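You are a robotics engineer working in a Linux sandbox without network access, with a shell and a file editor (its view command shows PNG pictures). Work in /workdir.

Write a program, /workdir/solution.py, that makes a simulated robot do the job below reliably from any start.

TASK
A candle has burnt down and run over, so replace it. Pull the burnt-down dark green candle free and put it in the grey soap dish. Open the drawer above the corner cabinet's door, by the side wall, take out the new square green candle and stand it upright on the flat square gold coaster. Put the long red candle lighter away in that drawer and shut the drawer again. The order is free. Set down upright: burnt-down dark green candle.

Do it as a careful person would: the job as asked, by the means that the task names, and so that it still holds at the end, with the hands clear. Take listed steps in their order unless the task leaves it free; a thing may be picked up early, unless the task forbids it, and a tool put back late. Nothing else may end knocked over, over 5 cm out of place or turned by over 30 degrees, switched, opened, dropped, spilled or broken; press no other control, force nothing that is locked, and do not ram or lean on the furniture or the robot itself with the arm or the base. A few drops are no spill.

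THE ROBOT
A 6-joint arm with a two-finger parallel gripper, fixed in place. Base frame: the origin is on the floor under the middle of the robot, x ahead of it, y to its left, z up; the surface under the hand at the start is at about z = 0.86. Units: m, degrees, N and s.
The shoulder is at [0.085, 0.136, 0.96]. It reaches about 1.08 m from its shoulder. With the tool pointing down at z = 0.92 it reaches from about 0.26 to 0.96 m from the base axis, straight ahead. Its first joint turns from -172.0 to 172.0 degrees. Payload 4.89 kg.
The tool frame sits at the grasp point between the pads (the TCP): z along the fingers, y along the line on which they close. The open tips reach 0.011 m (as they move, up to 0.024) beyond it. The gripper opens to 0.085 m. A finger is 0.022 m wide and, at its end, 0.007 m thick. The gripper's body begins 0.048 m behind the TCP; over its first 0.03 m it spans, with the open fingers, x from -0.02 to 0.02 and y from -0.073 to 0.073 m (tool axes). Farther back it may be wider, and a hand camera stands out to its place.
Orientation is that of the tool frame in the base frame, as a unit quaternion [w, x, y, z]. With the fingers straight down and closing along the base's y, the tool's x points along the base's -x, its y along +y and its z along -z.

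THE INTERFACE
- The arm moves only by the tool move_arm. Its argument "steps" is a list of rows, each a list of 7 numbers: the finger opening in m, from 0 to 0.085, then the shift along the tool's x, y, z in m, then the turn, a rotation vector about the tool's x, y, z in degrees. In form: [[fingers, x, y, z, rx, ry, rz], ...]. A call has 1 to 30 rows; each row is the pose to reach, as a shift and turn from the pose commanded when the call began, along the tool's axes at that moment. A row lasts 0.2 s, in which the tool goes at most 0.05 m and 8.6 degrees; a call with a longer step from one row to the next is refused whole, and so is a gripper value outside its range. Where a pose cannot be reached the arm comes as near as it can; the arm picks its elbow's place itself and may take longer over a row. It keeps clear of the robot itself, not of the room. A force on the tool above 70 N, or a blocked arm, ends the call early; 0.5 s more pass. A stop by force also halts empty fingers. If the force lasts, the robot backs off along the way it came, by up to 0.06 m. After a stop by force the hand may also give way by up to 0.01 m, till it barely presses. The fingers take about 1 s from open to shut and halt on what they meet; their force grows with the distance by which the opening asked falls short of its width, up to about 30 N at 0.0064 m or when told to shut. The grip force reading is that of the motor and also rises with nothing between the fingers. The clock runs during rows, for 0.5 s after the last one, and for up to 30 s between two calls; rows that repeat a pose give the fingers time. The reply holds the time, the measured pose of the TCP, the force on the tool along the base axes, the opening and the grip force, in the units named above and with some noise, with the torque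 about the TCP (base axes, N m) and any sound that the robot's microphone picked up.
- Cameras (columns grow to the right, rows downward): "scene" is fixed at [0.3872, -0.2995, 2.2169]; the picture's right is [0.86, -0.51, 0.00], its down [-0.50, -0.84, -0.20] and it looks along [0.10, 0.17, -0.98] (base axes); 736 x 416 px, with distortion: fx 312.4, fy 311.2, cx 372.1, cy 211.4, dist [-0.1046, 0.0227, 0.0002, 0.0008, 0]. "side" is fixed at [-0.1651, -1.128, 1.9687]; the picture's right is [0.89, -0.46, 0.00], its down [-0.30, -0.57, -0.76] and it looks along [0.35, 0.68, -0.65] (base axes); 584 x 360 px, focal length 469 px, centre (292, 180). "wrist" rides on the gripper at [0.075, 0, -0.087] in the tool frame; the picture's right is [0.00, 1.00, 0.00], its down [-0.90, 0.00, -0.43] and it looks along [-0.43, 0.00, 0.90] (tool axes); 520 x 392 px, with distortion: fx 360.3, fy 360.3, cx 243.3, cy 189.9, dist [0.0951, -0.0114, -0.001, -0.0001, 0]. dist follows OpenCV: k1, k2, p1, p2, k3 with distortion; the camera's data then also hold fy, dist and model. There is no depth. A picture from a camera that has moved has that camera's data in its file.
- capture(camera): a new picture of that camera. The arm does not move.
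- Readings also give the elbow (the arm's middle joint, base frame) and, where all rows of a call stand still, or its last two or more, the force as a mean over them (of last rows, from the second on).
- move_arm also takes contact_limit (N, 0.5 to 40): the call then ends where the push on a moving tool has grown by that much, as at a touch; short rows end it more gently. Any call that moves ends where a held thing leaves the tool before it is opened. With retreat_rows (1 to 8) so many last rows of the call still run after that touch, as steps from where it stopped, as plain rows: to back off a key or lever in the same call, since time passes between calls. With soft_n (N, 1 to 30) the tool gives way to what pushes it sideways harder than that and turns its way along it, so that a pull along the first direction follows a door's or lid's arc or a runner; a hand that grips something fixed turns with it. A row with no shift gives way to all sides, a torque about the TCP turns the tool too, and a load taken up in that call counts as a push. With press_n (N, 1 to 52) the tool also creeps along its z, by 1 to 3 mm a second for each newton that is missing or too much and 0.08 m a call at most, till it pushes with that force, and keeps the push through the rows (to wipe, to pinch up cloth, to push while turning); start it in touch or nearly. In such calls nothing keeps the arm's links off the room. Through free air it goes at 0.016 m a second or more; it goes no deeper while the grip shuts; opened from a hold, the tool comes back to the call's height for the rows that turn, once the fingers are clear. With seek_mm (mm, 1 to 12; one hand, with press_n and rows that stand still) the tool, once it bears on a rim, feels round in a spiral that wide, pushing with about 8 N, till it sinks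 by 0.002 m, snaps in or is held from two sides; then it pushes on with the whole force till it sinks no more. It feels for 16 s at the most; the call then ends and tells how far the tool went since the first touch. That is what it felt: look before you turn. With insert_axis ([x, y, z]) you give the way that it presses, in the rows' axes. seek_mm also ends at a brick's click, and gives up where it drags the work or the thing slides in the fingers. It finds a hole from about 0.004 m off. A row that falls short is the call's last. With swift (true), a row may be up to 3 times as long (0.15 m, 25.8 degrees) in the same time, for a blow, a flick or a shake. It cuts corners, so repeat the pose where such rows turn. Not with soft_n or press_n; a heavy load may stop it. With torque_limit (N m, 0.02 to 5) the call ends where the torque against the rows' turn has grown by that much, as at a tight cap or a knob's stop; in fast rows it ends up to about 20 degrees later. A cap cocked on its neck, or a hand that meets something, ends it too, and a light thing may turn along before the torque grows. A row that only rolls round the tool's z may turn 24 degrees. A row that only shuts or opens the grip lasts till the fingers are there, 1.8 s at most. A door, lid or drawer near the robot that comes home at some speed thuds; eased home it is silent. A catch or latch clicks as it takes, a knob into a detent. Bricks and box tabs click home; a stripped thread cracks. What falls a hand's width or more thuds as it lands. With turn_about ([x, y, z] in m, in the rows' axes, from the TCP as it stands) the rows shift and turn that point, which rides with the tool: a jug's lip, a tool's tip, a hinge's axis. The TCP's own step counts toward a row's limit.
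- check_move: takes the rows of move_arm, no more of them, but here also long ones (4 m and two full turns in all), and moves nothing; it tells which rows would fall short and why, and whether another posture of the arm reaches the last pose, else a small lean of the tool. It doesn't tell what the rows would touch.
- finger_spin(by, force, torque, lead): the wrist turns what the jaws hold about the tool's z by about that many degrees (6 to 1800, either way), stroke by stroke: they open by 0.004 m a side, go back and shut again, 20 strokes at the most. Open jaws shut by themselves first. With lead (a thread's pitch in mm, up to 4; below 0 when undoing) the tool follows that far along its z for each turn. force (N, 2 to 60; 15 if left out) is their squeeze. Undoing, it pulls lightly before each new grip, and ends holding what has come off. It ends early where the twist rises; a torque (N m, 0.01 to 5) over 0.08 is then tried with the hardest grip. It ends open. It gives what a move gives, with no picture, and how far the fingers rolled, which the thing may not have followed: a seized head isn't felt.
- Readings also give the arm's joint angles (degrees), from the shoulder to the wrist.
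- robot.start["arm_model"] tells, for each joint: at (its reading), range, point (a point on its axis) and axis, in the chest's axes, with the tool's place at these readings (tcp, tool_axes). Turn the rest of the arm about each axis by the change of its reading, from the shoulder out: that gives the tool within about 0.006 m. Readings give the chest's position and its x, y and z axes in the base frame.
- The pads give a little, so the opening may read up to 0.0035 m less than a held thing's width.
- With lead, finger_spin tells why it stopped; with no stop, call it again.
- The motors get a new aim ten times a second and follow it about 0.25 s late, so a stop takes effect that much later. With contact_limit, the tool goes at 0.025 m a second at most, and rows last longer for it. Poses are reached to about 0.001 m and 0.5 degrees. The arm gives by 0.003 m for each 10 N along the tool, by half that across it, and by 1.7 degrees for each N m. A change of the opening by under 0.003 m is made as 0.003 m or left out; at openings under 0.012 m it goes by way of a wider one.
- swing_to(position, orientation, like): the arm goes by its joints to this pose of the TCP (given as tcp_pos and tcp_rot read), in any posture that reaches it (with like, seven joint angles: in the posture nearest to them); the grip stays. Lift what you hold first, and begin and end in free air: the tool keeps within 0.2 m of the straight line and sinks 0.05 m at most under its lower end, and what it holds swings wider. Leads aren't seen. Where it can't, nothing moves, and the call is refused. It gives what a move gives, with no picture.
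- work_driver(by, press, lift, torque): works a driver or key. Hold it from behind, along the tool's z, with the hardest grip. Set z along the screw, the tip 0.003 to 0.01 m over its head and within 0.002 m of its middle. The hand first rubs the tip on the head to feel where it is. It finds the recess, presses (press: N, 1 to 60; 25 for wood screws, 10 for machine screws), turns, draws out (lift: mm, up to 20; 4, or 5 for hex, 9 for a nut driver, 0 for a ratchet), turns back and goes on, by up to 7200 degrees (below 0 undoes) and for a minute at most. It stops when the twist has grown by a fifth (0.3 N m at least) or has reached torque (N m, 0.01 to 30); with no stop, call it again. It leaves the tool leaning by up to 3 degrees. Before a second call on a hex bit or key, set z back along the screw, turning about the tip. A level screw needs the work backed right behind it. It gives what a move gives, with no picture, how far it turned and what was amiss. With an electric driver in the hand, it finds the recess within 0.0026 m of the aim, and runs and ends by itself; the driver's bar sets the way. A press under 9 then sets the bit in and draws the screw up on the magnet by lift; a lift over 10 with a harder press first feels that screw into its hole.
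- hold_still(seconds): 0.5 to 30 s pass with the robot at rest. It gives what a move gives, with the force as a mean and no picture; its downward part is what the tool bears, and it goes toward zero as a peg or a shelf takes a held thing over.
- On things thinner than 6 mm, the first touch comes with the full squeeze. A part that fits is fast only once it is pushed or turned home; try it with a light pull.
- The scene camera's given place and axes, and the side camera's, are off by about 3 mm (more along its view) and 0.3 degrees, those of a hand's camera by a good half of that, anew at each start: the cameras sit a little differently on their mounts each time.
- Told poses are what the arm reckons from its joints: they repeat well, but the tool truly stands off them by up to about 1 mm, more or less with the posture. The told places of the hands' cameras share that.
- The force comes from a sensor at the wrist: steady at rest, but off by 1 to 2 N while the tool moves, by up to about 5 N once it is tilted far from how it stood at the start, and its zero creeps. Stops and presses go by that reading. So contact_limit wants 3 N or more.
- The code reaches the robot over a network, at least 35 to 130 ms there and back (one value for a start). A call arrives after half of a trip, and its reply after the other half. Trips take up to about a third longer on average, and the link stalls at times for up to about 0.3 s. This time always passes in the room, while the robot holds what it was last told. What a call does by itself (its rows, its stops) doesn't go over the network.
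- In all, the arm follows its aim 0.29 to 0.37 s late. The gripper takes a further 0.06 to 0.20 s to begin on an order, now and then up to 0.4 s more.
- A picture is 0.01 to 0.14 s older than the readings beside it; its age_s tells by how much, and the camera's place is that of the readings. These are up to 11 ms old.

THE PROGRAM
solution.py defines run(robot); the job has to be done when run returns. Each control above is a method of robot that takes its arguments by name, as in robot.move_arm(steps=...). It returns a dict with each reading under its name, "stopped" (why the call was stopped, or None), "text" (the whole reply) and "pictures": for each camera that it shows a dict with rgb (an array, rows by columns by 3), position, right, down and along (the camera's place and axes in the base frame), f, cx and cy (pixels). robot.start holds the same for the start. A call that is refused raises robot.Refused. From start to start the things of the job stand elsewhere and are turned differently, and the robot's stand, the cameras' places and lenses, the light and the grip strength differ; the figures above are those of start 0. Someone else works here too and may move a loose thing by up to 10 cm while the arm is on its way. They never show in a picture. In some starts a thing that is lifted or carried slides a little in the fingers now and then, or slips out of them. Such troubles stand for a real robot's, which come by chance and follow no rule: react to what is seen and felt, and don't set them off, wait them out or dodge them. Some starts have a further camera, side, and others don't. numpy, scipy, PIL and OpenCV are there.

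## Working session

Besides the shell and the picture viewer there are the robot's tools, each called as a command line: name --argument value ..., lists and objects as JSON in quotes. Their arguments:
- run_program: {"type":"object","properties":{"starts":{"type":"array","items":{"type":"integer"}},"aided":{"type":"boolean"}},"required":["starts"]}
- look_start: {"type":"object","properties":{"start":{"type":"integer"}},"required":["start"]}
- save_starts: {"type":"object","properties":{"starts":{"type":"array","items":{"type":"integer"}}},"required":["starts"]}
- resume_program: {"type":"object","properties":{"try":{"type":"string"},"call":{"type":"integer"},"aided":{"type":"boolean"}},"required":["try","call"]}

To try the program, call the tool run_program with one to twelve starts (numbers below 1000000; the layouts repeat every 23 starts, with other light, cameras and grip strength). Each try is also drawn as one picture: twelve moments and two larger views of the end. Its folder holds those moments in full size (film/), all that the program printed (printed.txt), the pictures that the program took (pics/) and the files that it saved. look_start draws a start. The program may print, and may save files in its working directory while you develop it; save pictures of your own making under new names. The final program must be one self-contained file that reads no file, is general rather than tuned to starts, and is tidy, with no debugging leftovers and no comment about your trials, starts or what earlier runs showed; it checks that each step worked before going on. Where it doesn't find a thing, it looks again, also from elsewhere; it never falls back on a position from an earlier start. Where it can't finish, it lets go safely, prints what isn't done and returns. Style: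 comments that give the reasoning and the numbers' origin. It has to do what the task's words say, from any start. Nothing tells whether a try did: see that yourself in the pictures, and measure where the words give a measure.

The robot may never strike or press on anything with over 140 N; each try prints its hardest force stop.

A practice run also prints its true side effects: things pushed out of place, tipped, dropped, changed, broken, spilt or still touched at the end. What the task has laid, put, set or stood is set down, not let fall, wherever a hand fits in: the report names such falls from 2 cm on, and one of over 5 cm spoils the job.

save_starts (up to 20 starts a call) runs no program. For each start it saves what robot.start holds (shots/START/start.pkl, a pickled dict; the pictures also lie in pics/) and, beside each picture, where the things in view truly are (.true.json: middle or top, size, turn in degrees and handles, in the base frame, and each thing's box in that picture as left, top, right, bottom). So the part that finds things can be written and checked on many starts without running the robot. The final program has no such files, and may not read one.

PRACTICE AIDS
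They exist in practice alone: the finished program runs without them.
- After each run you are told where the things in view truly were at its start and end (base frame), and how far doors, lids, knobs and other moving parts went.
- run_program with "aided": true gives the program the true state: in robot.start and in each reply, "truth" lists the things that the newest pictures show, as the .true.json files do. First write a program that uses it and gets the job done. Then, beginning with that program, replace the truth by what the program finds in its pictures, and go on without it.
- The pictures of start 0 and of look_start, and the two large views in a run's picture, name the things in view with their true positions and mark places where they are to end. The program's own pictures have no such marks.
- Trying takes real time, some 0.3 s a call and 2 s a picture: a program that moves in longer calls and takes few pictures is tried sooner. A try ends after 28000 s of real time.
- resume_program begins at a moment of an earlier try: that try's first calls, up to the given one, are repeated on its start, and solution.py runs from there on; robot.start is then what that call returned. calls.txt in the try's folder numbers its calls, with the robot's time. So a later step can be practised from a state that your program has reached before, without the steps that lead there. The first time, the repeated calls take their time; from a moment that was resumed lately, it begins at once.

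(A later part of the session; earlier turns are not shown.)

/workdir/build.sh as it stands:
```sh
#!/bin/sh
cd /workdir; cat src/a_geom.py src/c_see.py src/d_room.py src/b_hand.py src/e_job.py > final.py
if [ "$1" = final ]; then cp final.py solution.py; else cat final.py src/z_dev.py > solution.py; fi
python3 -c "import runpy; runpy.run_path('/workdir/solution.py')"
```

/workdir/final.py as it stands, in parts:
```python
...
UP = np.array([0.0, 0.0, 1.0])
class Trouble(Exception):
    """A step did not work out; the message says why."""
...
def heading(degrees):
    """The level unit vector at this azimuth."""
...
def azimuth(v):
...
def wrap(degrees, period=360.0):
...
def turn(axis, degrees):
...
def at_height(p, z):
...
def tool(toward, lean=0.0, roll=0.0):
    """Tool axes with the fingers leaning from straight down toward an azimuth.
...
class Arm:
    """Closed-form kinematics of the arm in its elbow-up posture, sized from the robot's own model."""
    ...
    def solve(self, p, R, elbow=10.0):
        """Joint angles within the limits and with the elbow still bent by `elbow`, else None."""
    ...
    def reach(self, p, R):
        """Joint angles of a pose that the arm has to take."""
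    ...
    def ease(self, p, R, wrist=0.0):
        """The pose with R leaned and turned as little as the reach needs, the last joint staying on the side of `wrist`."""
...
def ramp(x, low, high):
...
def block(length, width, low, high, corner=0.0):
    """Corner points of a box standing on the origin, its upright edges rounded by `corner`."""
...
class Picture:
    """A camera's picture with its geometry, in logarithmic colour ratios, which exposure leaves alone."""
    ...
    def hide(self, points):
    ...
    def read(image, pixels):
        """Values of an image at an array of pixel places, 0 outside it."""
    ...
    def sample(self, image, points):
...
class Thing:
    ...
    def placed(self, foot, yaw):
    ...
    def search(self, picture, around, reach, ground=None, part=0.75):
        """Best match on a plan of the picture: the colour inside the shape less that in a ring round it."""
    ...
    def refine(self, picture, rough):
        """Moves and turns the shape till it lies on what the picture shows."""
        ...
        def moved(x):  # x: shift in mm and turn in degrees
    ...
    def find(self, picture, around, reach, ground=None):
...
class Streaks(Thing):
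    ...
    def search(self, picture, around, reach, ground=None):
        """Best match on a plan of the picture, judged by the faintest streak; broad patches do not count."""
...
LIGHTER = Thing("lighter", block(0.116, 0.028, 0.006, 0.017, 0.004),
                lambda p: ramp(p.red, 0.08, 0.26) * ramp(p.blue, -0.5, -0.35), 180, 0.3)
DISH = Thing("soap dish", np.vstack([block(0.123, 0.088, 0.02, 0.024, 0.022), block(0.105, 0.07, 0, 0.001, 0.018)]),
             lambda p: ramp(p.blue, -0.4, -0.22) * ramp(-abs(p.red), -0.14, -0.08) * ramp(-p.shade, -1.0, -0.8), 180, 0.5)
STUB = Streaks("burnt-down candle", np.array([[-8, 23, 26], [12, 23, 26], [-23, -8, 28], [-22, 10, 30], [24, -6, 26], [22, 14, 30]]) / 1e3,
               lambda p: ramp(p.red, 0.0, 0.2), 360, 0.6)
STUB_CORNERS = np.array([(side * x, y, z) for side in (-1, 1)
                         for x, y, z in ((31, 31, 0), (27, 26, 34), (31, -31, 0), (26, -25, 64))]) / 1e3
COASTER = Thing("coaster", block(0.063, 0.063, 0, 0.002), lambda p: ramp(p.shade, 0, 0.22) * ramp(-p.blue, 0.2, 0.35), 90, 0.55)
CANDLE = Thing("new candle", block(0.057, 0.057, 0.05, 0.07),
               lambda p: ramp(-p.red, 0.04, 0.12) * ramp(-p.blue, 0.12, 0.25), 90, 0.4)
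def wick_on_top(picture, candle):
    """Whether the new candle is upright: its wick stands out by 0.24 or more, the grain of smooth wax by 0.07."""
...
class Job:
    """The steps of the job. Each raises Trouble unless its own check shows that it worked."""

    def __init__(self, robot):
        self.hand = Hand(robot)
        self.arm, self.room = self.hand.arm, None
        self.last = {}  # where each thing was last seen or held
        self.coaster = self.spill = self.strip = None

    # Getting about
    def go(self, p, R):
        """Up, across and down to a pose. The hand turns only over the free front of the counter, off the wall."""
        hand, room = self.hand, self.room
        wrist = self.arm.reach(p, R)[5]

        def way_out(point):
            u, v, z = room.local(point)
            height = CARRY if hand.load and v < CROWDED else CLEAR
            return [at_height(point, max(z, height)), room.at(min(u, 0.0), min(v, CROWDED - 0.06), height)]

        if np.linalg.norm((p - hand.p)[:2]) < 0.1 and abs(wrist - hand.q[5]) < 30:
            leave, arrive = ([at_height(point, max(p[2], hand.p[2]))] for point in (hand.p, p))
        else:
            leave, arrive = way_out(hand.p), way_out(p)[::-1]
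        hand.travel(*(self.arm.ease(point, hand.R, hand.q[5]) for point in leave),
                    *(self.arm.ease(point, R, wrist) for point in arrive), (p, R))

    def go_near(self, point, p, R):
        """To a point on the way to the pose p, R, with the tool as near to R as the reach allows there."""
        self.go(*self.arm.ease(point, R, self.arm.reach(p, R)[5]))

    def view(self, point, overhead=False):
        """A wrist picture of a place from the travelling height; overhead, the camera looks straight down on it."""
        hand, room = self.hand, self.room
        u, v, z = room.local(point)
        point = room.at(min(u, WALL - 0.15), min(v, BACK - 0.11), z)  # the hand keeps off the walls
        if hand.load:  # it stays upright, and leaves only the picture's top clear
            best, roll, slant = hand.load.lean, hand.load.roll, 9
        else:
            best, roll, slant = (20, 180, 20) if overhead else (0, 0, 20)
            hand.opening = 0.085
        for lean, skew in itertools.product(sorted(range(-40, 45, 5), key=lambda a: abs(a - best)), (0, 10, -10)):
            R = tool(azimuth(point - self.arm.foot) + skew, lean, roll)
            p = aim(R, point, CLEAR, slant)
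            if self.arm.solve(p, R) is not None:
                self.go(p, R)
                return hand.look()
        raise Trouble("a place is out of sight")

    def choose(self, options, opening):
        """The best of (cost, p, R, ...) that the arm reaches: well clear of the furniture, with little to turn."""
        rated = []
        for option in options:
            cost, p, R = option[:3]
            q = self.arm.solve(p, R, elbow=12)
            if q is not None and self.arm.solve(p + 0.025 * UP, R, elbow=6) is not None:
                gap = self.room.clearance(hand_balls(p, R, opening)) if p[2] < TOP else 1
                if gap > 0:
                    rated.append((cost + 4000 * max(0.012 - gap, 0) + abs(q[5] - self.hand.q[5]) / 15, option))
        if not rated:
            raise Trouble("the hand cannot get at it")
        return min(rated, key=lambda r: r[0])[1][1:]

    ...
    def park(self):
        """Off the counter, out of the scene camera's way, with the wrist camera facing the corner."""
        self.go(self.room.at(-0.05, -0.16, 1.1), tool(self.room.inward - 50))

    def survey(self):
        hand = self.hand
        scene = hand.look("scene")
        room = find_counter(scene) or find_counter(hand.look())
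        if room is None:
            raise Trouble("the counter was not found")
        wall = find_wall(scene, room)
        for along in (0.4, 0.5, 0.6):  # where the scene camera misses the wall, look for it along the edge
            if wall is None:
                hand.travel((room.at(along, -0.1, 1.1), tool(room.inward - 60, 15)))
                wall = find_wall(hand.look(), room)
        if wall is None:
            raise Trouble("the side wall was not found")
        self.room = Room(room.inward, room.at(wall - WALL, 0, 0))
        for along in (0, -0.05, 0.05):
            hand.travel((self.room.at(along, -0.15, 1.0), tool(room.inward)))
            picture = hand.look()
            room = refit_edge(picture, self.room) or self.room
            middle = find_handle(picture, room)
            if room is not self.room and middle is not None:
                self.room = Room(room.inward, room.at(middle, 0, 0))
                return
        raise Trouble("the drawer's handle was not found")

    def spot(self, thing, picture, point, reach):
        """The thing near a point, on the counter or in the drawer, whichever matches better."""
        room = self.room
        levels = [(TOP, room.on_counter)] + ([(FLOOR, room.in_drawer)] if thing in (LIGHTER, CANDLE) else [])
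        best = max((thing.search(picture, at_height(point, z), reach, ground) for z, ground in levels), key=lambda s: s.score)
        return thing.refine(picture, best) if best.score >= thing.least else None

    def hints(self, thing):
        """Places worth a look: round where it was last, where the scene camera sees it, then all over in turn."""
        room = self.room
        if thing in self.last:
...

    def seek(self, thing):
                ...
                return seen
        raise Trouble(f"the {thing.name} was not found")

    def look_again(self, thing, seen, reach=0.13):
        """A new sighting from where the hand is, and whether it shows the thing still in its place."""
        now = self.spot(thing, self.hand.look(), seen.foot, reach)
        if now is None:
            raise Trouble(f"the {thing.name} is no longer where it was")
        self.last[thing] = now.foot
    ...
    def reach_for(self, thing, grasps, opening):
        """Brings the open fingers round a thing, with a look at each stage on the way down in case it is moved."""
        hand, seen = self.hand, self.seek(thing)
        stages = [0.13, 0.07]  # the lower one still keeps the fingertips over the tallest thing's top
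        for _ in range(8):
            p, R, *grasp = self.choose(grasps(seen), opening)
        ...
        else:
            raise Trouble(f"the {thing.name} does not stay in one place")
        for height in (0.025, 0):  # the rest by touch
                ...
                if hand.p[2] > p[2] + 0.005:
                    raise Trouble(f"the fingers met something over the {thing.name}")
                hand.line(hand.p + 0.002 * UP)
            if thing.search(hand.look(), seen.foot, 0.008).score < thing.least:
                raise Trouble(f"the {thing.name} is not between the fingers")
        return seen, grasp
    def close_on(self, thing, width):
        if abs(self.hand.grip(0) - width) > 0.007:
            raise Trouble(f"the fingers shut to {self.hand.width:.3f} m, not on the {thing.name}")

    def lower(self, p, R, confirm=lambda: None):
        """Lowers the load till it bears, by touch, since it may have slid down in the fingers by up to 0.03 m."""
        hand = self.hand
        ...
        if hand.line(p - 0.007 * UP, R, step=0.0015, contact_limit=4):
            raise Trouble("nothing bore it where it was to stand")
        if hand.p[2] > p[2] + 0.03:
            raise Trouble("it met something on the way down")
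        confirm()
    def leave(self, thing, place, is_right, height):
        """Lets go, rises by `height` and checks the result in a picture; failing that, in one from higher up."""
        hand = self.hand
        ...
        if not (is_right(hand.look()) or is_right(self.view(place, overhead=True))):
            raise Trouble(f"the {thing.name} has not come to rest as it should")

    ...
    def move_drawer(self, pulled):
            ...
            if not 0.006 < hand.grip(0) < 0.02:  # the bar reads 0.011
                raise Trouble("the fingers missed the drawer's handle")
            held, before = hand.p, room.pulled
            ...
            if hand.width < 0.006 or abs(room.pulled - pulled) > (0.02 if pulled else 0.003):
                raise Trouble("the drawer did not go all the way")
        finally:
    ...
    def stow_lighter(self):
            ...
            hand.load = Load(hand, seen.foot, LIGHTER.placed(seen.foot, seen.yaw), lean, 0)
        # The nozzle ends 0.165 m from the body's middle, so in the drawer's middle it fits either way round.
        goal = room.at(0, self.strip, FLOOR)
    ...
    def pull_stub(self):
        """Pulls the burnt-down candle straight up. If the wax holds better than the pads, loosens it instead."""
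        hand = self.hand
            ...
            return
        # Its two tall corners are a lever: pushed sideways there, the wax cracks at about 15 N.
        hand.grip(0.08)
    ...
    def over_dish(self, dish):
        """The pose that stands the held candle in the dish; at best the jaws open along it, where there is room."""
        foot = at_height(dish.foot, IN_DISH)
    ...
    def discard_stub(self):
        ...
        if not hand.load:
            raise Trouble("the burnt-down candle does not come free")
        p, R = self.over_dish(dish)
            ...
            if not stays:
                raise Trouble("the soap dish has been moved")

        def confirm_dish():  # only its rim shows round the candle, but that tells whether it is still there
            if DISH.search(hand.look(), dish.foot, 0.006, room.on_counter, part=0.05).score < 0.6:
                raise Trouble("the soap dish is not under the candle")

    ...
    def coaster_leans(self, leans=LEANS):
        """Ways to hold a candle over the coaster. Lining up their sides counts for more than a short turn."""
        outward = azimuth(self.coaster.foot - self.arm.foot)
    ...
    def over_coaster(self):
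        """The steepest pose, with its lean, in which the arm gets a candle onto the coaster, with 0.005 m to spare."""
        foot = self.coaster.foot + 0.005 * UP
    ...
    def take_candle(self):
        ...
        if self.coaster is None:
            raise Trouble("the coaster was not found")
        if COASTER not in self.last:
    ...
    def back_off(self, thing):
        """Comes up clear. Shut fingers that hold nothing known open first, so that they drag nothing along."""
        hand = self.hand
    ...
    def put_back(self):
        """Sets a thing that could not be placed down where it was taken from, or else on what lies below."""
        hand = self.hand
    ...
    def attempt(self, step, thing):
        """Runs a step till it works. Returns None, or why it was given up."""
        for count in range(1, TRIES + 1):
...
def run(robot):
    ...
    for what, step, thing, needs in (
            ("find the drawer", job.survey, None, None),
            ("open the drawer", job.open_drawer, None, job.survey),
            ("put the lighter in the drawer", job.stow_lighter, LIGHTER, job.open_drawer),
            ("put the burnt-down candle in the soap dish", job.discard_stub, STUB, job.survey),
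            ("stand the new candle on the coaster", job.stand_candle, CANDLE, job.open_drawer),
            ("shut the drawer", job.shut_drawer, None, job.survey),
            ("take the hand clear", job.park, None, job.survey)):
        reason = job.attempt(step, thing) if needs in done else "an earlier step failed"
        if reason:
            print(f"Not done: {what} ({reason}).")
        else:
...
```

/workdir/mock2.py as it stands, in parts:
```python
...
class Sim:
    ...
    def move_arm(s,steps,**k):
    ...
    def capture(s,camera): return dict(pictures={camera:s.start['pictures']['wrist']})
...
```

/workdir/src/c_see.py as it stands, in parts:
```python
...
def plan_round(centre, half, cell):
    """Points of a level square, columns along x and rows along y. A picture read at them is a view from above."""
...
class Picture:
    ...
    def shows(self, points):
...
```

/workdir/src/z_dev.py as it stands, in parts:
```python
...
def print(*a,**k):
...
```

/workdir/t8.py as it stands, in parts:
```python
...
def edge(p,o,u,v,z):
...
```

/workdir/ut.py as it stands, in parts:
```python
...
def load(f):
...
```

```bash
cd /workdir && cat > src/d_room.py <<'EOF'


# ---------------------------------------------------------------- The furniture

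# Its sizes, measured in wrist pictures and by touch. u and v are those of `Room`.
TOP = 0.86  # the counter's top
SLAB = 0.03  # its thickness
UPSTAND = 0.96  # top of the stone strip along the walls
EDGE = 0.014  # v of the counter's front edge
BACK = 0.68  # v of the strip along the back wall
WALL = 0.285  # u of the side wall
BAR = 0.756  # height of the drawer's handle
POST = 0.08  # u of the handle's posts, either way
INSIDE = 0.2155  # u of the drawer's inner sides, either way
FRONT = 0.068  # from the handle's bar to the drawer's inner front
FLOOR = 0.719  # the drawer's floor
SIDES, PANEL = 0.795, 0.825  # tops of the drawer's sides and of its front panel
CROWDED = 0.36  # v behind which bottles and other tall things stand


class Room:
    """The furniture's frame: from the middle of the shut drawer's handle, u runs right and v into the counter.

    `inward` is the azimuth of v, and `pulled` how far the drawer stands out.
    """

    def __init__(self, inward, origin):
        self.inward, self.origin, self.pulled = inward, origin, 0.0
        self.u, self.v = heading(inward - 90), heading(inward)

    def at(self, u, v, z):
        """Base-frame points; the coordinates may be arrays that broadcast."""
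        return self.origin + np.multiply.outer(u, self.u) + np.multiply.outer(v, self.v) + np.multiply.outer(z, UP)

    def local(self, points):
        d = np.asarray(points) - self.origin
        return d @ self.u, d @ self.v, d[..., 2]

    def on_counter(self, points):
        u, v, _ = self.local(points)
        return (u < WALL - 0.02) & (v > EDGE) & (v < BACK)

    def on_front(self, points):
        return self.on_counter(points) & (self.local(points)[1] < CROWDED)

    def in_drawer(self, points):
        u, v, _ = self.local(points)
        return (abs(u) < INSIDE) & (v > FRONT - self.pulled) & (v < EDGE)

    def clearance(self, balls):
        """Least distance of balls (x, y, z, radius) from the furniture; below 0 where they cut into it."""
        front, outside = FRONT - self.pulled, INSIDE + 0.012
        boxes = np.array([[-2, EDGE, 0, WALL, 1, TOP],  # the counter, as low and high u, v, z
                          [WALL - 0.035, -2, 0, 1, 2, 2],  # the wall, with a berth for its light switch
                          [-0.25, front - 0.033, 0, 0.25, front - 0.012, PANEL],  # the drawer's panel
                          [-outside, front - 0.012, 0, outside, front, SIDES],  # its inner front and its sides
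                          [INSIDE, front, 0, outside, EDGE, SIDES],
                          [-outside, front, 0, -INSIDE, EDGE, SIDES]])
        centres = np.stack(self.local(balls[:, :3]), -1)[:, None]
        gap = np.maximum(boxes[:, :3] - centres, centres - boxes[:, 3:])
        return (np.linalg.norm(np.maximum(gap, 0), axis=2) + np.minimum(gap.max(2), 0) - balls[:, 3:]).min()


def find_counter(picture):
    """A first Room, its origin at the edge before the robot: the olive top's longest straight side that faces it."""
    cell = 0.006  # a little over a pixel of the scene camera
    plan = plan_round(UP * TOP, 1.4, cell)
    seen = picture.shows(plan)
    labels, count = ndimage.label(ndimage.binary_opening(seen & (picture.sample(picture.olive, plan) > 0.5)))
    if not count:
        return None
    top = ndimage.binary_fill_holes(labels == 1 + np.bincount(labels.ravel())[1:].argmax())
    rim = top & ~ndimage.binary_erosion(top)
    angles = np.arange(0, 360, 0.5)
    depth = plan[rim] @ np.array([heading(a) for a in angles]).T
    nearest = np.percentile(depth, 2, axis=0)
    real = ndimage.binary_erosion(seen, iterations=4)[rim]  # where the picture ends is no edge
    length = (abs(depth[real] - nearest) < 0.007).sum(0) * cell * (nearest > 0.1)
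    k = length.argmax()
    return Room(angles[k], (nearest[k] - EDGE) * heading(angles[k])) if length[k] > 0.25 else None


def find_wall(picture, room):
    """u of the side wall, where the olive stone ends with the top of its upstand; None if that is out of view."""
    cell = 0.004
    u = np.arange(-1.0, 1.3, cell)
    plan = room.at(u[None, :], np.arange(0.05, 0.55, 0.005)[:, None], UPSTAND)
    seen = picture.shows(plan)
    olive = ndimage.binary_opening(seen & (picture.sample(picture.olive, plan) > 0.5), np.ones((3, 3)))
    last = np.array([np.flatnonzero(row)[-1] if row.any() else 0 for row in olive])
    end = np.percentile(last, 90)
    # A tenth of a metre of rows has to end flush, with the wall seen beyond them.
    flush = [k for row, k in enumerate(last) if 0 < k and abs(k - end) <= 3 and seen[row, k:k + 8].all()]
    return float(u[0] + cell * np.median(flush)) if len(flush) >= 20 else None


def refit_edge(picture, room):
    """The Room set exactly by the slab's lower edge, where the stone ends against the cabinet's front."""
    u, v = np.arange(-0.25, 0.25, 0.005), EDGE + np.arange(-0.06, 0.06, 0.0005)
    plan = room.at(u[:, None], v[None, :], TOP - SLAB)
    seen = ndimage.binary_erosion(picture.shows(plan), np.ones((1, 13)))
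    step = -ndimage.gaussian_filter1d(picture.sample(picture.blue, plan), 2, axis=1, order=1) * seen
    sharp = step.max(1) > max(0.01, 0.5 * np.percentile(step.max(1), 80))
    if sharp.sum() < 20:
        return None
    slope, middle = stats.theilslopes(v[step.argmax(1)][sharp], u[sharp], method="joint")[:2]
    return Room(room.inward + np.degrees(slope), room.at(0, middle - EDGE, 0))


def find_handle(picture, room):
    """u of the handle's middle. The bare steel hardly shows, but its two posts cross the front's level lines."""
    u, span = np.arange(-0.25, 0.25, 0.001), round(POST / 0.001)
    plan = room.at(u[:, None], np.arange(0.034, 0.054, 0.001)[None, :], BAR)
    seen = ndimage.binary_erosion(picture.shows(plan).all(1), iterations=5)
    light = picture.sample(picture.light, plan)
    odd = abs(light - ndimage.median_filter(light, (61, 1))).mean(1)
    post = ndimage.gaussian_filter1d(odd * seen, 4)
    pair = np.sqrt(post[:-2 * span] * post[2 * span:])  # both posts have to show
    k = pair.argmax()
    return float(u[k + span]) if pair[k] > 0.06 else None


def dark_lumps(picture, room):
    """Places where the burnt-down candle may be, best first: dark green lumps with bare counter all round."""
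    cell = 0.005
    plan = room.at(np.arange(-1.0, WALL, cell)[None, :], np.arange(EDGE, BACK, cell)[:, None], TOP + 0.025)
    light, blue, olive = (picture.sample(image, plan) for image in (picture.light, picture.blue, picture.olive))
    darker, greyer = ndimage.median_filter(light, 25) - light, blue - ndimage.median_filter(blue, 25)
    # Shadows are as dark but more yellow than the stone, where wax is less so; black things are not yellow at all.
    wax = ramp(darker, 0, 0.25) * ramp(greyer, -0.02, 0.08) * ramp(-blue, 0.1, 0.2)
    bare = olive * ramp(-abs(darker), -0.4, -0.2)
    r = np.hypot(*np.mgrid[-13:14, -13:14]) * cell
    inside, outside = (ndimage.convolve(image, mask / mask.sum(), mode="constant")
                       for image, mask in ((wax, r < 0.03), (bare, abs(r - 0.055) < 0.01)))
    score = inside * outside ** 2
    peaks = (score == ndimage.maximum_filter(score, 21)) & (score > 0.04)
    return [at_height(p, TOP) for p in plan[peaks][np.argsort(-score[peaks])]]


def free_strip(picture, room):
    """v of a strip across the open drawer with nothing on it. Things show as edges; the shadows run along u."""
    v = np.arange(FRONT + 0.005 - room.pulled, EDGE - 0.03, 0.002)
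    plan = room.at(np.arange(-0.18, 0.18, 0.002)[None, :], v[:, None], FLOOR + 0.01)
    seen = ndimage.binary_erosion(picture.shows(plan), np.ones((1, 9)))
    edges = abs(ndimage.gaussian_filter(picture.sample(picture.light, plan), 1, order=(0, 1))) * seen
    busy = ndimage.maximum_filter1d(edges.max(1), 33)  # 0.066 m: the lighter between the opened fingers
    # The gripper's body, 0.073 m to either side, has to pass the counter's edge and the drawer's front.
    fits = (v < EDGE - 0.09) & (v > FRONT - room.pulled + 0.07)
    quiet = fits & (busy <= busy[fits].min() + 0.01)
    return float(v[ndimage.distance_transform_edt(quiet).argmax()])
EOF
cat > src/b_hand.py <<'EOF'


# ---------------------------------------------------------------- The hand

WIDE = 0.085  # the gripper's full opening


def tip(opening):
    """How far the fingertips stand beyond the TCP. They swing forward as they shut, from 0.011 to 0.024 m."""
    return float(np.interp(opening, [0.03, 0.045, 0.06, 0.075, WIDE], [0.024, 0.0225, 0.0195, 0.015, 0.011]))


def hand_balls(p, R, opening):
    """Balls (x, y, z, radius) that fill the fingers, the gripper's body and the camera, after the hand's data."""
    end, half = tip(opening), opening / 2
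    finger = [(half + 0.003, end - d, 0.005) for d in (0.005, 0.015, 0.03)]
    finger += [(half + 0.018, end - 0.05, 0.013), (0.045 + 0.18 * opening, -0.08, 0.014), (0.02, -0.07, 0.02)]
    balls = [(x, side * y, z, r) for y, z, r in finger for side in (-1, 1) for x in (-0.006, 0.006)]
    balls += [(0, 0, z, 0.04) for z in np.arange(-0.11, -0.29, -0.025)]
    balls = np.array(balls + [(-0.04, 0, -0.102, 0.021), (0.08, 0, -0.1, 0.022)])
    return np.column_stack([p + balls[:, :3] @ R.T, balls[:, 3]])


def aim(R, point, height, slant):
    """TCP place at this height from which the wrist camera sees the point `slant` degrees off the tool's axis."""
    eye, ray = R @ (0.075, 0, -0.087), R @ turn((0, 1, 0), -slant) @ UP
    return point - eye - ray * (point[2] - height - eye[2]) / ray[2]


class Load:
    """A thing in the fingers. With the tool at the same lean and roll it is upright, whichever way the tool faces."""

    def __init__(self, hand, foot, body, lean, roll):
        self.offset, self.body = hand.R.T @ (foot - hand.p), (body - hand.p) @ hand.R
        self.lean, self.roll, self.width, self.taken = lean, roll, hand.width, (hand.p, hand.R)

    def pose(self, foot, toward):
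        """The tool's pose that puts the thing's foot there."""
        R = tool(toward, self.lean, self.roll)
        return foot - R @ self.offset, R


class Hand:
    """Moves the tool along paths given in the base frame and keeps the latest readings."""

    def __init__(self, robot):
        self.robot, self.arm = robot, Arm(robot.start)
        self.opening, self.load = WIDE, None
        self.note(robot.start)

    def note(self, reply):
        w, x, y, z = reply["tcp_rot"]
        self.p, self.R = np.array(reply["tcp_pos"]), Rotation.from_quat([x, y, z, w]).as_matrix()
        self.q = np.array(reply["joint angles"])[self.arm.real]
        self.width, self.force = reply["gripper_width"], np.array(reply["wrist_force"])
        self.stopped = reply["stopped"]

    def send(self, rows, **options):
        steps = [[float(x) for x in (self.opening, *row)] for row in rows]
        try:
            self.note(self.robot.move_arm(steps=steps, **options))
        except self.robot.Refused as refusal:
            raise Trouble(f"a move was refused: {refusal}") from refusal

    def follow(self, poses, **options):
        """Runs through the poses, one to a row. False if it ended at a touch that contact_limit asked for."""
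        while poses:
            rows = []
            for p, R in poses[:30]:
                spin = Rotation.from_matrix(self.R.T @ R).as_rotvec(degrees=True)
                if rows and np.linalg.norm(spin) > 165:  # a rotation vector flips over at 180 degrees
                    break
                rows.append((*(self.R.T @ (p - self.p)), *spin))
            poses = poses[len(rows):]
            self.send(rows, **options)
            # Jaws that have lost their load shut by far more than the pads' give.
            if self.load and (self.width < self.load.width - 0.015 or "left the tool" in (self.stopped or "")):
                self.load = None
                raise Trouble("it slipped out of the fingers")
            if self.stopped and "contact_limit" not in options:
                raise Trouble(f"the arm was stopped: {self.stopped}")
            if self.stopped:
                return False
        return True

    def line(self, p, R=None, step=0.03, **options):
        """A short straight move, in rows of at most `step` and 5 degrees."""
        R = self.R if R is None else R
        spin = Rotation.from_matrix(self.R.T @ R).as_rotvec()
        n = int(np.ceil(max(1, np.linalg.norm(p - self.p) / step, np.degrees(np.linalg.norm(spin)) / 5)))
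        return self.follow([(self.p + (p - self.p) * k / n, self.R @ Rotation.from_rotvec(spin * k / n).as_matrix())
                            for k in range(1, n + 1)], **options)

    def travel(self, *stops):
        """Goes through the poses on straight lines, turning as the joints do so that the wrist never unwinds."""
        fine, p0, q0 = [], self.p, self.q
        for p1, R1 in stops:
            q1 = self.arm.reach(p1, R1)
            for t in np.linspace(0, 1, 201)[1:]:
                swung, R = self.arm.pose(q0 + (q1 - q0) * t)
                # Where the line leaves the arm's reach, bend it toward the joints' own arc, then away from the mast.
                wide = swung + 0.1 * heading(azimuth(swung - self.arm.foot))
                nearby = np.vstack([np.linspace(p0 + (p1 - p0) * t, swung, 21), np.linspace(swung, wide, 21)])
                fine.append((next((p for p in nearby if self.arm.solve(p, R, elbow=4) is not None), swung), R))
            p0, q0 = p1, q1
        # Thinned to rows of 0.04 m and 7 degrees, inside the robot's 0.05 m and 8.6 degrees.
        poses, p, R = [], self.p, self.R
        for (p1, R1), (p2, R2) in zip(fine, fine[1:]):
            if np.linalg.norm(p2 - p) > 0.04 or np.trace(R.T @ R2) < 1 + 2 * np.cos(np.radians(7)):
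                poses += [(x, R1) for x in np.linspace(p, p1, 2 + int(np.linalg.norm(p1 - p) / 0.041))[1:]]
                p, R = p1, R1
        self.follow(poses + [fine[-1]])
        if np.linalg.norm(self.p - p0) > 0.01:
            raise Trouble("the arm fell short of a place")

    def rise(self, height):
        if self.p[2] < height - 0.005:
            self.travel(self.arm.ease(at_height(self.p, height), self.R, self.q[5]))

    def grip(self, opening):
        """Sets the opening, and gives the width at which the fingers came to rest."""
        self.opening = opening
        self.send([np.zeros(6)] * 2)
        return self.width

    def release(self):
        """Opens by 0.005 m a side: enough to come away freely, and little enough for tight places."""
        self.load = None
        self.grip(min(self.width + 0.01, WIDE))

    def look(self, camera="wrist"):
        """A new picture, with the fingers and what they hold marked as hiding the view."""
        end, half = tip(self.width) + 0.001, self.width / 2
        finger = np.array([(x, half + y, z) for x in (-0.014, 0.014)
                           for y, z in ((-0.001, end), (0.009, end), (-0.001, -0.03), (0.045, -0.025))])
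        shapes = [finger, finger * (1, -1, 1)] + ([self.load.body] if self.load else [])
        shot = self.robot.capture(camera=camera)["pictures"][camera]
        return Picture(shot, [self.p + shape @ self.R.T for shape in shapes])
EOF
cat > src/e_job.py <<'EOF'


# ---------------------------------------------------------------- The job

CLEAR = 1.07  # at this height the fingertips and what they hold pass over the bottles, which reach 1.015
CARRY = 1.0  # over the counter's front half, where nothing is tall, a thing is carried lower
PULL = 0.40  # drawn out this far, the drawer has room for the hand behind the things in it
ON_COASTER, IN_DISH = TOP + 0.002, TOP + 0.009  # heights at which a candle's foot comes to rest, by touch
ROUND_CANDLE, OFF_CANDLE = 0.08, 0.07  # openings in which the fingers come down on a 0.06 m candle, and leave it
LEANS = range(10, 46, 2)  # how far the fingers may lean outward at the coaster
TRIES = 6  # for each step


def far_leans(faces, leans=LEANS):
    """Ways to hold a square thing with the camera on top, as (cost, azimuth, lean). Costs count degrees askew.

    The coaster is near the end of the arm's reach, so the fingers have to lean outward. The last joint
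    stops 6 degrees short of this roll, so the jaws may have to meet the faces a little askew.
    """
    for face, skew, lean in itertools.product(faces, range(-12, 13, 2), leans):
        yield abs(skew) + 0.3 * lean, face + skew, lean


def candle_hold(foot, toward, lean, high):
    """TCP place on the new candle. Any lower, the fingers' inner links would shut on its top before the pads do."""
    return foot + (0.045 + 0.0004 * lean + 0.008 * high) * UP - 0.006 * heading(toward)


class Job:
    """The steps of the job. Each raises Trouble unless its own check shows that it worked."""

    def __init__(self, robot):
        self.hand = Hand(robot)
        self.arm, self.room = self.hand.arm, None
        self.last = {}  # where each thing was last seen or held
        self.coaster = None  # its sighting
        self.spill = None  # the direction in which the run-out wax lies beside it
        self.strip = None  # v of the lighter's place in the drawer

    # Getting about

    def go(self, p, R):
        """Up, across and down to a pose. The hand turns only over the free front of the counter, off the wall."""
        hand, room = self.hand, self.room
        wrist = self.arm.reach(p, R)[5]

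        def way_out(point):
            u, v, z = room.local(point)
            height = CARRY if hand.load and v < CROWDED else CLEAR
            return [at_height(point, max(z, height)), room.at(min(u, 0.0), min(v, CROWDED - 0.06), height)]

        if np.linalg.norm((p - hand.p)[:2]) < 0.1 and abs(wrist - hand.q[5]) < 30:  # a mere correction
            leave, arrive = ([at_height(point, max(p[2], hand.p[2]))] for point in (hand.p, p))
        else:
            leave, arrive = way_out(hand.p), way_out(p)[::-1]
        hand.travel(*(self.arm.ease(point, hand.R, hand.q[5]) for point in leave),
                    *(self.arm.ease(point, R, wrist) for point in arrive), (p, R))

    def go_near(self, point, p, R):
        """To a point on the way to the pose p, R, with the tool as near to R as the reach allows there."""
        self.go(*self.arm.ease(point, R, self.arm.reach(p, R)[5]))

    def view(self, point, overhead=False):
        """A wrist picture of a place from the travelling height; overhead, the camera looks straight down on it."""
        hand, room = self.hand, self.room
        u, v, z = room.local(point)
        point = room.at(min(u, WALL - 0.15), min(v, BACK - 0.11), z)  # the hand keeps off the walls
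        if hand.load:  # it stays upright, and leaves only the picture's top clear
            best, roll, slant = hand.load.lean, hand.load.roll, 9
        else:  # the picture's middle is 25 degrees off the tool's axis, and the fingers fill its foot
            best, roll, slant = (20, 180, 20) if overhead else (0, 0, 20)
            hand.opening = WIDE
        for lean, skew in itertools.product(sorted(range(-40, 45, 5), key=lambda a: abs(a - best)), (0, 10, -10)):
            R = tool(azimuth(point - self.arm.foot) + skew, lean, roll)
            p = aim(R, point, CLEAR, slant)
            if self.arm.solve(p, R) is not None:
                self.go(p, R)
                return hand.look()
        raise Trouble("a place is out of sight")

    def choose(self, options, opening):
        """The best of (cost, p, R, ...) that the arm reaches and can lift from, less its cost.

        In the drawer, each mm of clearance short of 12 costs 4; so do 60 degrees that the last joint has to turn.
        """
        rated = []
        for option in options:
            cost, p, R = option[:3]
            q = self.arm.solve(p, R, elbow=12)
            if q is not None and self.arm.solve(p + 0.025 * UP, R, elbow=6) is not None:
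                gap = self.room.clearance(hand_balls(p, R, opening)) if p[2] < TOP else np.inf
                if gap > 0:
                    rated.append((cost + 4000 * max(0.012 - gap, 0) + abs(q[5] - self.hand.q[5]) / 15, option))
        if not rated:
            raise Trouble("the hand cannot get at it")
        return min(rated, key=lambda entry: entry[0])[1][1:]

    def park(self):
        """Off the counter, out of the scene camera's way, with the wrist camera facing the corner."""
        self.go(self.room.at(-0.05, -0.16, 1.1), tool(self.room.inward - 50))

    # Finding things

    def survey(self):
        """Sets the furniture's frame: roughly by counter and wall, then exactly from before the drawer."""
        hand = self.hand
        scene = hand.look("scene")
        room = find_counter(scene) or find_counter(hand.look())
        if room is None:
            raise Trouble("the counter was not found")
        wall = find_wall(scene, room)
        for along in (0.4, 0.5, 0.6):  # where the scene camera misses the wall, look for it along the edge
            if wall is None:
                hand.travel((room.at(along, -0.1, 1.1), tool(room.inward - 60, 15)))
                wall = find_wall(hand.look(), room)
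        if wall is None:
            raise Trouble("the side wall was not found")
        rough = self.room = Room(room.inward, room.at(wall - WALL, 0, 0))
        for along in (0, -0.05, 0.05):
            hand.travel((rough.at(along, -0.15, 1.0), tool(rough.inward)))
            picture = hand.look()
            exact = refit_edge(picture, rough)
            middle = exact and find_handle(picture, exact)
            if middle is not None:
                self.room = Room(exact.inward, exact.at(middle, 0, 0))
                return
        raise Trouble("the drawer's handle was not found")

    def spot(self, thing, picture, point, reach):
        """The thing near a point, on the counter or in the drawer, whichever matches better."""
        room = self.room
        levels = [(TOP, room.on_front if thing is DISH else room.on_counter)]  # clear bottles pass for grey too
        if thing in (LIGHTER, CANDLE):
            levels.append((FLOOR, room.in_drawer))
        matches = [thing.search(picture, at_height(point, z), reach, ground) for z, ground in levels]
        best = max(matches, key=lambda match: match.score)
        return thing.refine(picture, best) if best.score >= thing.least else None

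    def hints(self, thing):
        """Places worth a look: round where it was last, where the scene camera sees it, then all over in turn."""
        room = self.room
        if thing in self.last:
            outward = heading(azimuth(self.last[thing] - self.arm.foot))
            yield from (self.last[thing] + shift * outward for shift in (0, -0.08, 0.08))
        if thing is COASTER:  # it lay under the burnt-down candle and is stuck there
            return
        if thing is CANDLE:  # it has only been in the drawer or on the way out; other green things stand farther off
            yield from (room.at(u, FRONT + 0.13 - room.pulled, FLOOR) for u in (0, 0.1, -0.1))
            yield from (room.at(-0.05, v, TOP) for v in (0.1, 0.3, 0.5))
            return
        self.park()
        scene = self.hand.look("scene")
        if thing is STUB:
            yield from dark_lumps(scene, room)[:3]
        else:
            rough = thing.search(scene, room.at(-0.4, 0.2, TOP), 0.6, room.on_front)
            if rough.score >= 0.75 * thing.least:  # from afar it shows more faintly, and the close look decides
                yield rough.foot
        yield from (room.at(u, 0.18, TOP) for u in (-0.65, -0.45, -0.25, 0.0))
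        if thing is LIGHTER:
            yield from (room.at(u, -0.17, FLOOR) for u in (0.08, -0.08))

    def seek(self, thing):
        for place in self.hints(thing):
            seen = self.spot(thing, self.view(place, overhead=thing in (STUB, COASTER)), place, 0.16)
            if seen:
                self.last[thing] = seen.foot
                return seen
        raise Trouble(f"the {thing.name} was not found")

    def look_again(self, thing, seen):
        """A new sighting from where the hand is, and whether it shows the thing still in its place."""
        now = self.spot(thing, self.hand.look(), seen.foot, 0.13)  # someone may have moved it by 0.1 m
        if now is None:
            raise Trouble(f"the {thing.name} is no longer where it was")
        self.last[thing] = now.foot
        shift, twist = np.linalg.norm(now.foot - seen.foot), abs(wrap(now.yaw - seen.yaw, thing.period))
        return now, shift < 0.012 and twist < 10  # less is within the play of the open fingers

    # Taking and setting down

    def reach_for(self, thing, grasps, opening):
        """Brings the open fingers round a thing, with a look at each stage on the way down in case it is moved.

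        `grasps` lists the options for a sighting. Gives the last sighting and the rest of the option taken.
        """
        hand, seen = self.hand, self.seek(thing)
        high, low = 0.13, 0.07  # the lower stage still keeps the fingertips over the thing's top
        stages = [high, low]
        for _ in range(8):
            p, R, *grasp = self.choose(grasps(seen), opening)
            if not stages and abs(self.arm.reach(p, R)[5] - hand.q[5]) < 15:
                break
            hand.opening = opening
            self.go_near(p + (stages[0] if stages else low) * UP, p, R)
            seen, stays = self.look_again(thing, seen)
            stages = stages[1:] if stays else [high, low]
        else:
            raise Trouble(f"the {thing.name} does not stay in one place")
        for height in (0.025, 0):  # the rest by touch
            if not hand.line(p + height * UP, R, contact_limit=8):
                if hand.p[2] > p[2] + 0.005:
                    raise Trouble(f"the fingers met something over the {thing.name}")
                hand.line(hand.p + 0.002 * UP)  # only what it lies on
            if thing.search(hand.look(), seen.foot, 0.008).score < thing.least:
                raise Trouble(f"the {thing.name} is not between the fingers")
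        return seen, grasp

    def close_on(self, thing, width):
        if abs(self.hand.grip(0) - width) > 0.007:  # twice the pads' give
            raise Trouble(f"the fingers shut to {self.hand.width:.3f} m, not on the {thing.name}")

    def lower(self, p, R, confirm=lambda: None):
        """Lowers the load till it bears, by touch, since it may have slid down in the fingers by up to 0.03 m."""
        hand = self.hand
        self.go_near(p + 0.045 * UP, p, R)
        confirm()
        # Rows of 1.5 mm, since the arm stops 0.25 s late and stiffens by 3 N a millimetre.
        if hand.line(p - 0.007 * UP, R, step=0.0015, contact_limit=4):
            raise Trouble("nothing bore it where it was to stand")
        if hand.p[2] > p[2] + 0.03:
            raise Trouble("it met something on the way down")
        confirm()

    def leave(self, thing, place, is_right, height):
        """Lets go, rises by `height` and checks the result in a picture; failing that, in one from higher up."""
        hand = self.hand
        hand.release()
        self.last[thing] = place
        hand.rise(hand.p[2] + height)
        if not (is_right(hand.look()) or is_right(self.view(place, overhead=True))):
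            raise Trouble(f"the {thing.name} has not come to rest as it should")

    # The drawer

    def move_drawer(self, pulled):
        """Takes the bar between the fingers and slides the drawer along its runners till it stands out this far."""
        hand, room = self.hand, self.room
        # Leaning 55 degrees keeps the hand under the slab; turned by over 10, the wrist would meet the robot's base.
        R = tool(room.inward, 55, 90) @ turn((0, 1, 0), -10)
        bar, opening = room.at(0, -room.pulled, BAR), 0.045
        hand.opening = opening
        self.go(room.at(-0.03, -room.pulled - 0.1, CARRY), tool(room.inward - 90, 10))
        hand.travel((bar - 0.09 * R[:, 2], R))
        hand.line(bar - 0.035 * R[:, 2], R)
        try:
            hand.line(bar, R, contact_limit=8)
            if not 0.006 < hand.grip(0) < 0.02:  # the bar reads 0.011
                raise Trouble("the fingers missed the drawer's handle")
            held, before = hand.p, room.pulled
            try:
                if pulled:
                    hand.line(held - (pulled - before) * room.v, step=0.02)
                else:  # the last of the way slowly and by touch, so that it comes right home without a thud
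                    hand.line(held + (before - 0.015) * room.v, step=0.02)
                    hand.line(held + (before + 0.006) * room.v, step=0.0015, contact_limit=12)
            finally:
                room.pulled = before - (hand.p - held) @ room.v
            if hand.width < 0.006 or abs(room.pulled - pulled) > (0.02 if pulled else 0.003):
                raise Trouble("the drawer did not go all the way")
        finally:
            hand.grip(opening)
            hand.line(hand.p - 0.08 * R[:, 2])

    def open_drawer(self):
        self.move_drawer(PULL)

    def shut_drawer(self):
        if self.room.pulled > 0.001:
            self.move_drawer(0)

    # The lighter

    def stow_lighter(self):
        hand, room = self.hand, self.room
        width = 0.028  # of its body; the fingers come down with 0.011 m to spare on either side

        def grasps(seen):  # across the middle of the body, the fingertips 0.003 m over what it lies on
            for toward, lean in itertools.product((seen.yaw, seen.yaw + 180), (0, 10, -10, 20, -20)):
                yield abs(lean), seen.foot + (0.003 + tip(width) + abs(lean) * 1e-4) * UP, tool(toward, lean), lean

        if self.strip is None:
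            self.strip = free_strip(self.view(room.at(0, FRONT + 0.16 - room.pulled, FLOOR)), room)
        if not hand.load:
            seen, (lean,) = self.reach_for(LIGHTER, grasps, width + 0.022)
            self.close_on(LIGHTER, width)
            hand.load = Load(hand, seen.foot, LIGHTER.placed(seen.foot, seen.yaw), lean, 0)
        # The nozzle ends 0.165 m from the body's middle, so in the drawer's middle it fits either way round.
        goal = room.at(0, self.strip, FLOOR)

        def lies_there(picture):  # 0.04 m off, it still lies flat between the drawer's sides
            now = self.spot(LIGHTER, picture, goal, 0.1)
            return now and np.linalg.norm(now.foot - goal) < 0.04

        self.lower(*self.choose([(0, *hand.load.pose(goal, room.inward + way)) for way in (90, -90)], width + 0.012))
        self.leave(LIGHTER, goal, lies_there, 0.18)

    # The burnt-down candle

    def pull_stub(self):
        """Pulls the burnt-down candle straight up. If the wax holds better than the pads, loosens it instead."""
        hand = self.hand

        def grasps(seen):
            # Only its lowest 0.01 m has upright sides, so the fingers' low corners go to 0.004 m over the counter.
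            # They close across the run-out wax's side, at best with the tall corners toward the palm.
            ahead = seen.yaw + 90
            for cost, toward, lean in far_leans((ahead, ahead - 180)):
                c, s = np.cos(np.radians(lean)), np.sin(np.radians(lean))
                p = seen.foot + (0.004 + tip(0.06) * c + 0.011 * s) * UP - (0.006 + 0.02 * s) * heading(ahead)
                yield cost + 10 * (abs(wrap(toward - ahead)) > 90), p, tool(toward, lean, 180), lean

        seen, (lean,) = self.reach_for(STUB, grasps, ROUND_CANDLE)
        if self.coaster is None:
            self.coaster, self.spill = seen, heading(seen.yaw)
        self.close_on(STUB, 0.061)
        held = hand.p
        for _ in range(15):  # each call adds about 5 N, and the hand stays put till the wax or the pads give
            hand.line(hand.p + 0.002 * UP)
            if hand.p[2] > held[2] + 0.004:
                break
        # Free, it pulls with no more than its weight; if the pads have slid up its taper, they have shut further.
        if hand.force[2] > -3.5 and hand.width > 0.059:
            foot = at_height(seen.foot, max(seen.foot[2], ON_COASTER)) + hand.p - held
            hand.load = Load(hand, foot, foot + STUB_CORNERS @ turn(UP, seen.yaw).T, lean, 180)
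        else:
            self.loosen_stub(seen, held[2])

    def loosen_stub(self, seen, held_height):
        """Its two tall corners are a lever: pushed sideways there, the wax cracks at about 15 N."""
        hand = self.hand
        hand.grip(ROUND_CANDLE)
        hand.line(at_height(seen.foot, held_height + 0.03) - 0.023 * heading(seen.yaw + 90))
        hand.grip(0)
        held = hand.p
        for _ in range(20):  # away from the run-out wax, till the hand is let follow
            hand.line(hand.p - 0.0012 * heading(seen.yaw))
            if np.linalg.norm(hand.p - held) > 0.004 or np.linalg.norm(hand.force) > 35:
                break
        hand.line(held)
        hand.grip(ROUND_CANDLE)

    def over_dish(self, dish):
        """The pose that stands the held candle in the dish; at best the jaws open along it, where there is room."""
        foot = at_height(dish.foot, IN_DISH)
        return self.choose([(abs(skew) + 40 * (side % 180 == 0), *self.hand.load.pose(foot, dish.yaw + side + skew))
                            for side in (90, -90, 0, 180) for skew in (0, 4, -4, 8, -8)], OFF_CANDLE)

    def discard_stub(self):
        hand, room = self.hand, self.room
        dish = self.seek(DISH)
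        for _ in range(3):
            if not hand.load:
                self.pull_stub()
        if not hand.load:
            raise Trouble("the burnt-down candle does not come free")
        p, R = self.over_dish(dish)
        hover = aim(R, dish.foot, p[2] + 0.15, 9)  # from here the whole dish shows above the candle
        if self.arm.solve(hover, R) is not None:
            self.go(hover, R)
            dish, stays = self.look_again(DISH, dish)
            if not stays:
                raise Trouble("the soap dish has been moved")

        def confirm_dish():  # only its rim shows round the candle, but that tells whether it is still there
            if DISH.search(hand.look(), dish.foot, 0.006, room.on_counter, part=0.05).score < 0.6:
                raise Trouble("the soap dish is not under the candle")

        def stands_inside(picture):  # its streaks match only when it is upright
            stub = STUB.find(picture, at_height(dish.foot, IN_DISH), 0.05)
            if stub is None:
                return False
            picture.hide(stub.foot + block(0.06, 0.06, 0, 0.04) @ turn(UP, stub.yaw).T)
            now = DISH.search(picture, dish.foot, 0.1, room.on_counter, part=0.2)
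            along, across, _ = abs(turn(UP, -now.yaw) @ (stub.foot - now.foot))
            return now.score >= DISH.least and along < 0.03 and across < 0.015  # the play within its rim

        self.lower(*self.over_dish(dish), confirm_dish)
        self.leave(STUB, dish.foot, stands_inside, 0.1)

    # The new candle

    def coaster_leans(self, leans=LEANS):
        """Ways to hold a candle over the coaster. Lining up their sides counts for more than a short turn."""
        outward = azimuth(self.coaster.foot - self.arm.foot)
        for cost, toward, lean in far_leans([outward + wrap(self.coaster.yaw - outward, 90)], leans):
            yield 10 * cost, toward, lean

    def over_coaster(self):
        """The steepest pose, with its lean, in which the arm gets a candle onto the coaster, with 0.005 m to spare."""
        foot = self.coaster.foot + 0.005 * UP
        return self.choose([(cost, candle_hold(foot, toward, lean, True), tool(toward, lean, 180), lean)
                            for cost, toward, lean in self.coaster_leans()], OFF_CANDLE)

    def take_candle(self):
        hand = self.hand
        if self.coaster is None:
            raise Trouble("the coaster was not found")
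        if COASTER not in self.last:
            # Look at the bare coaster as the candle will be looked at, so that the camera's own error cancels.
            self.last[COASTER] = self.coaster.foot
            self.coaster = self.seek(COASTER)
            p, R, _ = self.over_coaster()
            self.go_near(p + 0.06 * UP, p, R)
            self.coaster, _ = self.look_again(COASTER, self.coaster)
        least = self.over_coaster()[2]

        def grasps(seen):
            # Leaning as it must on the coaster. In a corner: higher, leaning more, or off centre by half the play.
            for toward, skew, lean, high, aside in itertools.product(
                    seen.yaw + np.arange(0, 360, 90), (0, 6, -6), range(least, max(least, 34) + 1, 4),
                    (False, True), (0, 0.006, -0.006)):
                foot = seen.foot + aside * heading(toward + 90)  # where the shutting jaws will draw it
                cost = abs(skew) + 0.5 * (lean - least) + 8 * high + 2500 * abs(aside)
                yield cost, candle_hold(foot, toward, lean, high), tool(toward + skew, lean, 180), foot, lean

        _, (foot, lean) = self.reach_for(CANDLE, grasps, ROUND_CANDLE)
        self.close_on(CANDLE, 0.059)
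        body = foot + block(0.06, 0.06, -0.003, 0.07) @ turn(UP, azimuth(hand.R[:, 1])).T
        hand.load = Load(hand, foot, body, lean, 180)

    def stand_candle(self):
        hand = self.hand
        if not hand.load:
            self.take_candle()
        # The coaster stands out by 0.003 m all round; half of that goes to keeping off the wax at its edge.
        foot = at_height(self.coaster.foot - 0.0015 * self.spill, ON_COASTER)

        def stands_there(picture):  # 0.008 m off, nine tenths of its foot are still on the coaster
            now = CANDLE.find(picture, foot, 0.05)
            return now and np.linalg.norm(now.foot - foot) < 0.008 and wick_on_top(picture, now)

        self.lower(*self.choose([(cost, *hand.load.pose(foot, toward))
                                 for cost, toward, _ in self.coaster_leans([hand.load.lean])], OFF_CANDLE))
        self.leave(CANDLE, foot, stands_there, 0.08)

    # Carrying on after trouble

    def back_off(self, thing):
        """Comes up clear. Shut fingers that hold nothing known open first, so that they drag nothing along."""
        hand = self.hand
        if not hand.load and hand.opening == 0:
            if thing:  # it has fallen, or still stands, about under the hand
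                self.last[thing] = at_height(hand.p, TOP if self.room.on_counter(hand.p) else FLOOR)
            hand.release()
        hand.rise(CARRY)

    def put_back(self):
        """Sets a thing that could not be placed down where it was taken from, or else on what lies below."""
        hand = self.hand
        with contextlib.suppress(Trouble):
            self.go_near(hand.load.taken[0] + 0.04 * UP, *hand.load.taken)
        hand.line(at_height(hand.p, FLOOR), step=0.003, contact_limit=4)
        hand.release()
        hand.rise(CARRY)

    def attempt(self, step, thing):
        """Runs a step till it works. Returns None, or why it was given up."""
        reason = None
        for count in range(1, TRIES + 1):
            try:
                return step()
            except Trouble as trouble:
                reason = str(trouble)
                print(f"Setback: {reason}.")
            with contextlib.suppress(Trouble):
                self.back_off(thing)
            if self.hand.load and count % 3 == 0:  # a fresh grip may do better, and the last try ends empty-handed
                with contextlib.suppress(Trouble):
                    self.put_back()
        return reason


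def run(robot):
    """Takes the steps in turn, each only if the one that it needs is done, and tells which are not."""
    job, done = Job(robot), set()
    for what, step, thing, needs in (
            ("find the drawer", job.survey, None, None),
            ("open the drawer", job.open_drawer, None, job.survey),
            ("put the lighter in the drawer", job.stow_lighter, LIGHTER, job.open_drawer),
            ("put the burnt-down candle in the soap dish", job.discard_stub, STUB, job.survey),
            ("stand the new candle on the coaster", job.stand_candle, CANDLE, job.open_drawer),
            ("shut the drawer", job.shut_drawer, None, job.survey),
            ("take the hand clear", job.park, None, job.survey)):
        reason = job.attempt(step, thing) if needs is None or needs in done else "an earlier step failed"
        if reason:
            print(f"Not done: {what} ({reason}).")
        else:
            done.add(step)
EOF
./build.sh final && awk 'length>120{print FILENAME": "FNR": "length}' final.py; wc final.py; python3 -m pyflakes final.py 2>&1 | head; sed -n 60,200p mock2.py
```

```text
 1134  7799 58760 final.py
python3.13: No module named pyflakes
    def capture(s,camera): return dict(pictures={camera:s.start['pictures']['wrist']})
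class Dummy:
    def __init__(s,*a): s.clear=np.ones((9,9),np.float32)
    def hide(s,p): pass
def search(t,pic,around,reach,ground=None,part=0):
    f,y=S.T[t]; ok=np.linalg.norm((f-around)[:2])<reach+0.002 and abs(f[2]-around[2])<0.05
    return Sighting(at_height(f,around[2]),y%t.period,1.0*ok)
Thing.search=Streaks.search=search; Thing.refine=lambda t,p,r:r
G.update(Picture=Dummy,find_counter=lambda p:Room(S.room.inward,S.room.at(S.room.local(np.zeros(3))[0],0,0)),find_wall=lambda p,r:r.local(S.room.at(WALL,0,0))[0],refit_edge=lambda p,r:Room(r.inward,r.origin),find_handle=lambda p,r:0.0,wick_on_top=lambda p,c:True,dark_lumps=lambda p,r:[S.T[STUB][0]],free_strip=lambda p,r:-0.095)
i0=Job.__init__
def init(j,r): i0(j,r); S.job=j
Job.__init__=init; G['print']=lambda *a:S.log.append(' '.join(map(str,a)))
JIG=float(sys.argv[2]); W={}
for i in eval(sys.argv[1]):
    S=Sim(i,np.random.default_rng(i+int(JIG*1000)))
    try: G['run'](S)
    except Exception: S.log.append(traceback.format_exc()[-500:])
    print(i,round(S.r['time']),round(S.cu,3),round(S.cv,3),S.log[:7],{k:v for k,v in S.worst.items() if v[0]<0.008})
    for k,v in S.worst.items():
        if v[0]<W.get(k,(0.04,))[0]: W[k]=(*v,i)
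for k,v in W.items(): print(k,v)
```

```bash
cd /workdir && python3 - <<'EOF'
p='src/e_job.py'; s=open(p).read()
s=s.replace("            # They close across the run-out wax's side, at best with the tall corners toward the palm.\n","            # They take the two like sides, at best with the tall corners toward the palm.\n")
s=s.replace("# away from the run-out wax, till the hand is let follow","# away from the run-out wax, till it gives or the push grows too hard")
open(p,'w').write(s)
EOF
./build.sh final && awk 'length>120{print FILENAME": "FNR": "length}' final.py; time python3 mock2.py "(19,3)" 1 | cut -c1-400; python3 - <<'EOF'
import ast,re
src=open('/workdir/final.py').read(); t=ast.parse(src)
names=set()
for n in ast.walk(t):
    if isinstance(n,(ast.FunctionDef,ast.ClassDef)): names.add(n.name)
    if isinstance(n,ast.Name) and isinstance(n.ctx,ast.Store): names.add(n.id)
    if isinstance(n,ast.Attribute) and isinstance(n.ctx,ast.Store): names.add(n.attr)
print([n for n in names if len(re.findall(r'\b'+n+r'\b',src))<2])
print(re.findall(r'.*\b(?:trial|start \d|run \d|earlier run|debug|TODO|truth).*',src))
EOF
```

```text
19 154 0.061 0.163 ['burn lean 20', 'new  lean 24'] {('hand', 'oil'): (np.float64(0.003), 'discard_stub', [-0.091, 0.557, 0.886])}
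3 186 0.057 0.149 ['burn lean 30', 'new  lean 36'] {('hand', 'oil'): (np.float64(-0.013), 'discard_stub', [-0.092, 0.554, 0.892])}
('hand', 'oil') (np.float64(-0.013), 'discard_stub', [-0.092, 0.554, 0.892], 3)
('hand', 'tube') (np.float64(0.019), 'stand_candle', [-0.089, 0.564, 0.92], 3)
('arm', 'soap') (np.float64(0.012), 'discard_stub', [-0.092, 0.554, 0.886], 3)
('arm', 'furn') (np.float64(0.03), 'stand_candle', [0.067, -0.235, 0.972], 19)
('hand', 'furn') (np.float64(0.037), 'stand_candle', [0.067, -0.235, 0.864], 19)
('load', 'oil') (np.float64(0.026), 'stand_candle', [-0.089, 0.45, 1.07], 3)
('hand', 'soap') (np.float64(0.022), 'discard_stub', [-0.092, 0.554, 0.886], 3)
('arm', 'oil') (np.float64(0.036), 'discard_stub', [-0.092, 0.554, 0.886], 3)
[]
[]
real	0m40.925s
user	0m40.455s
sys	0m0.125s
```

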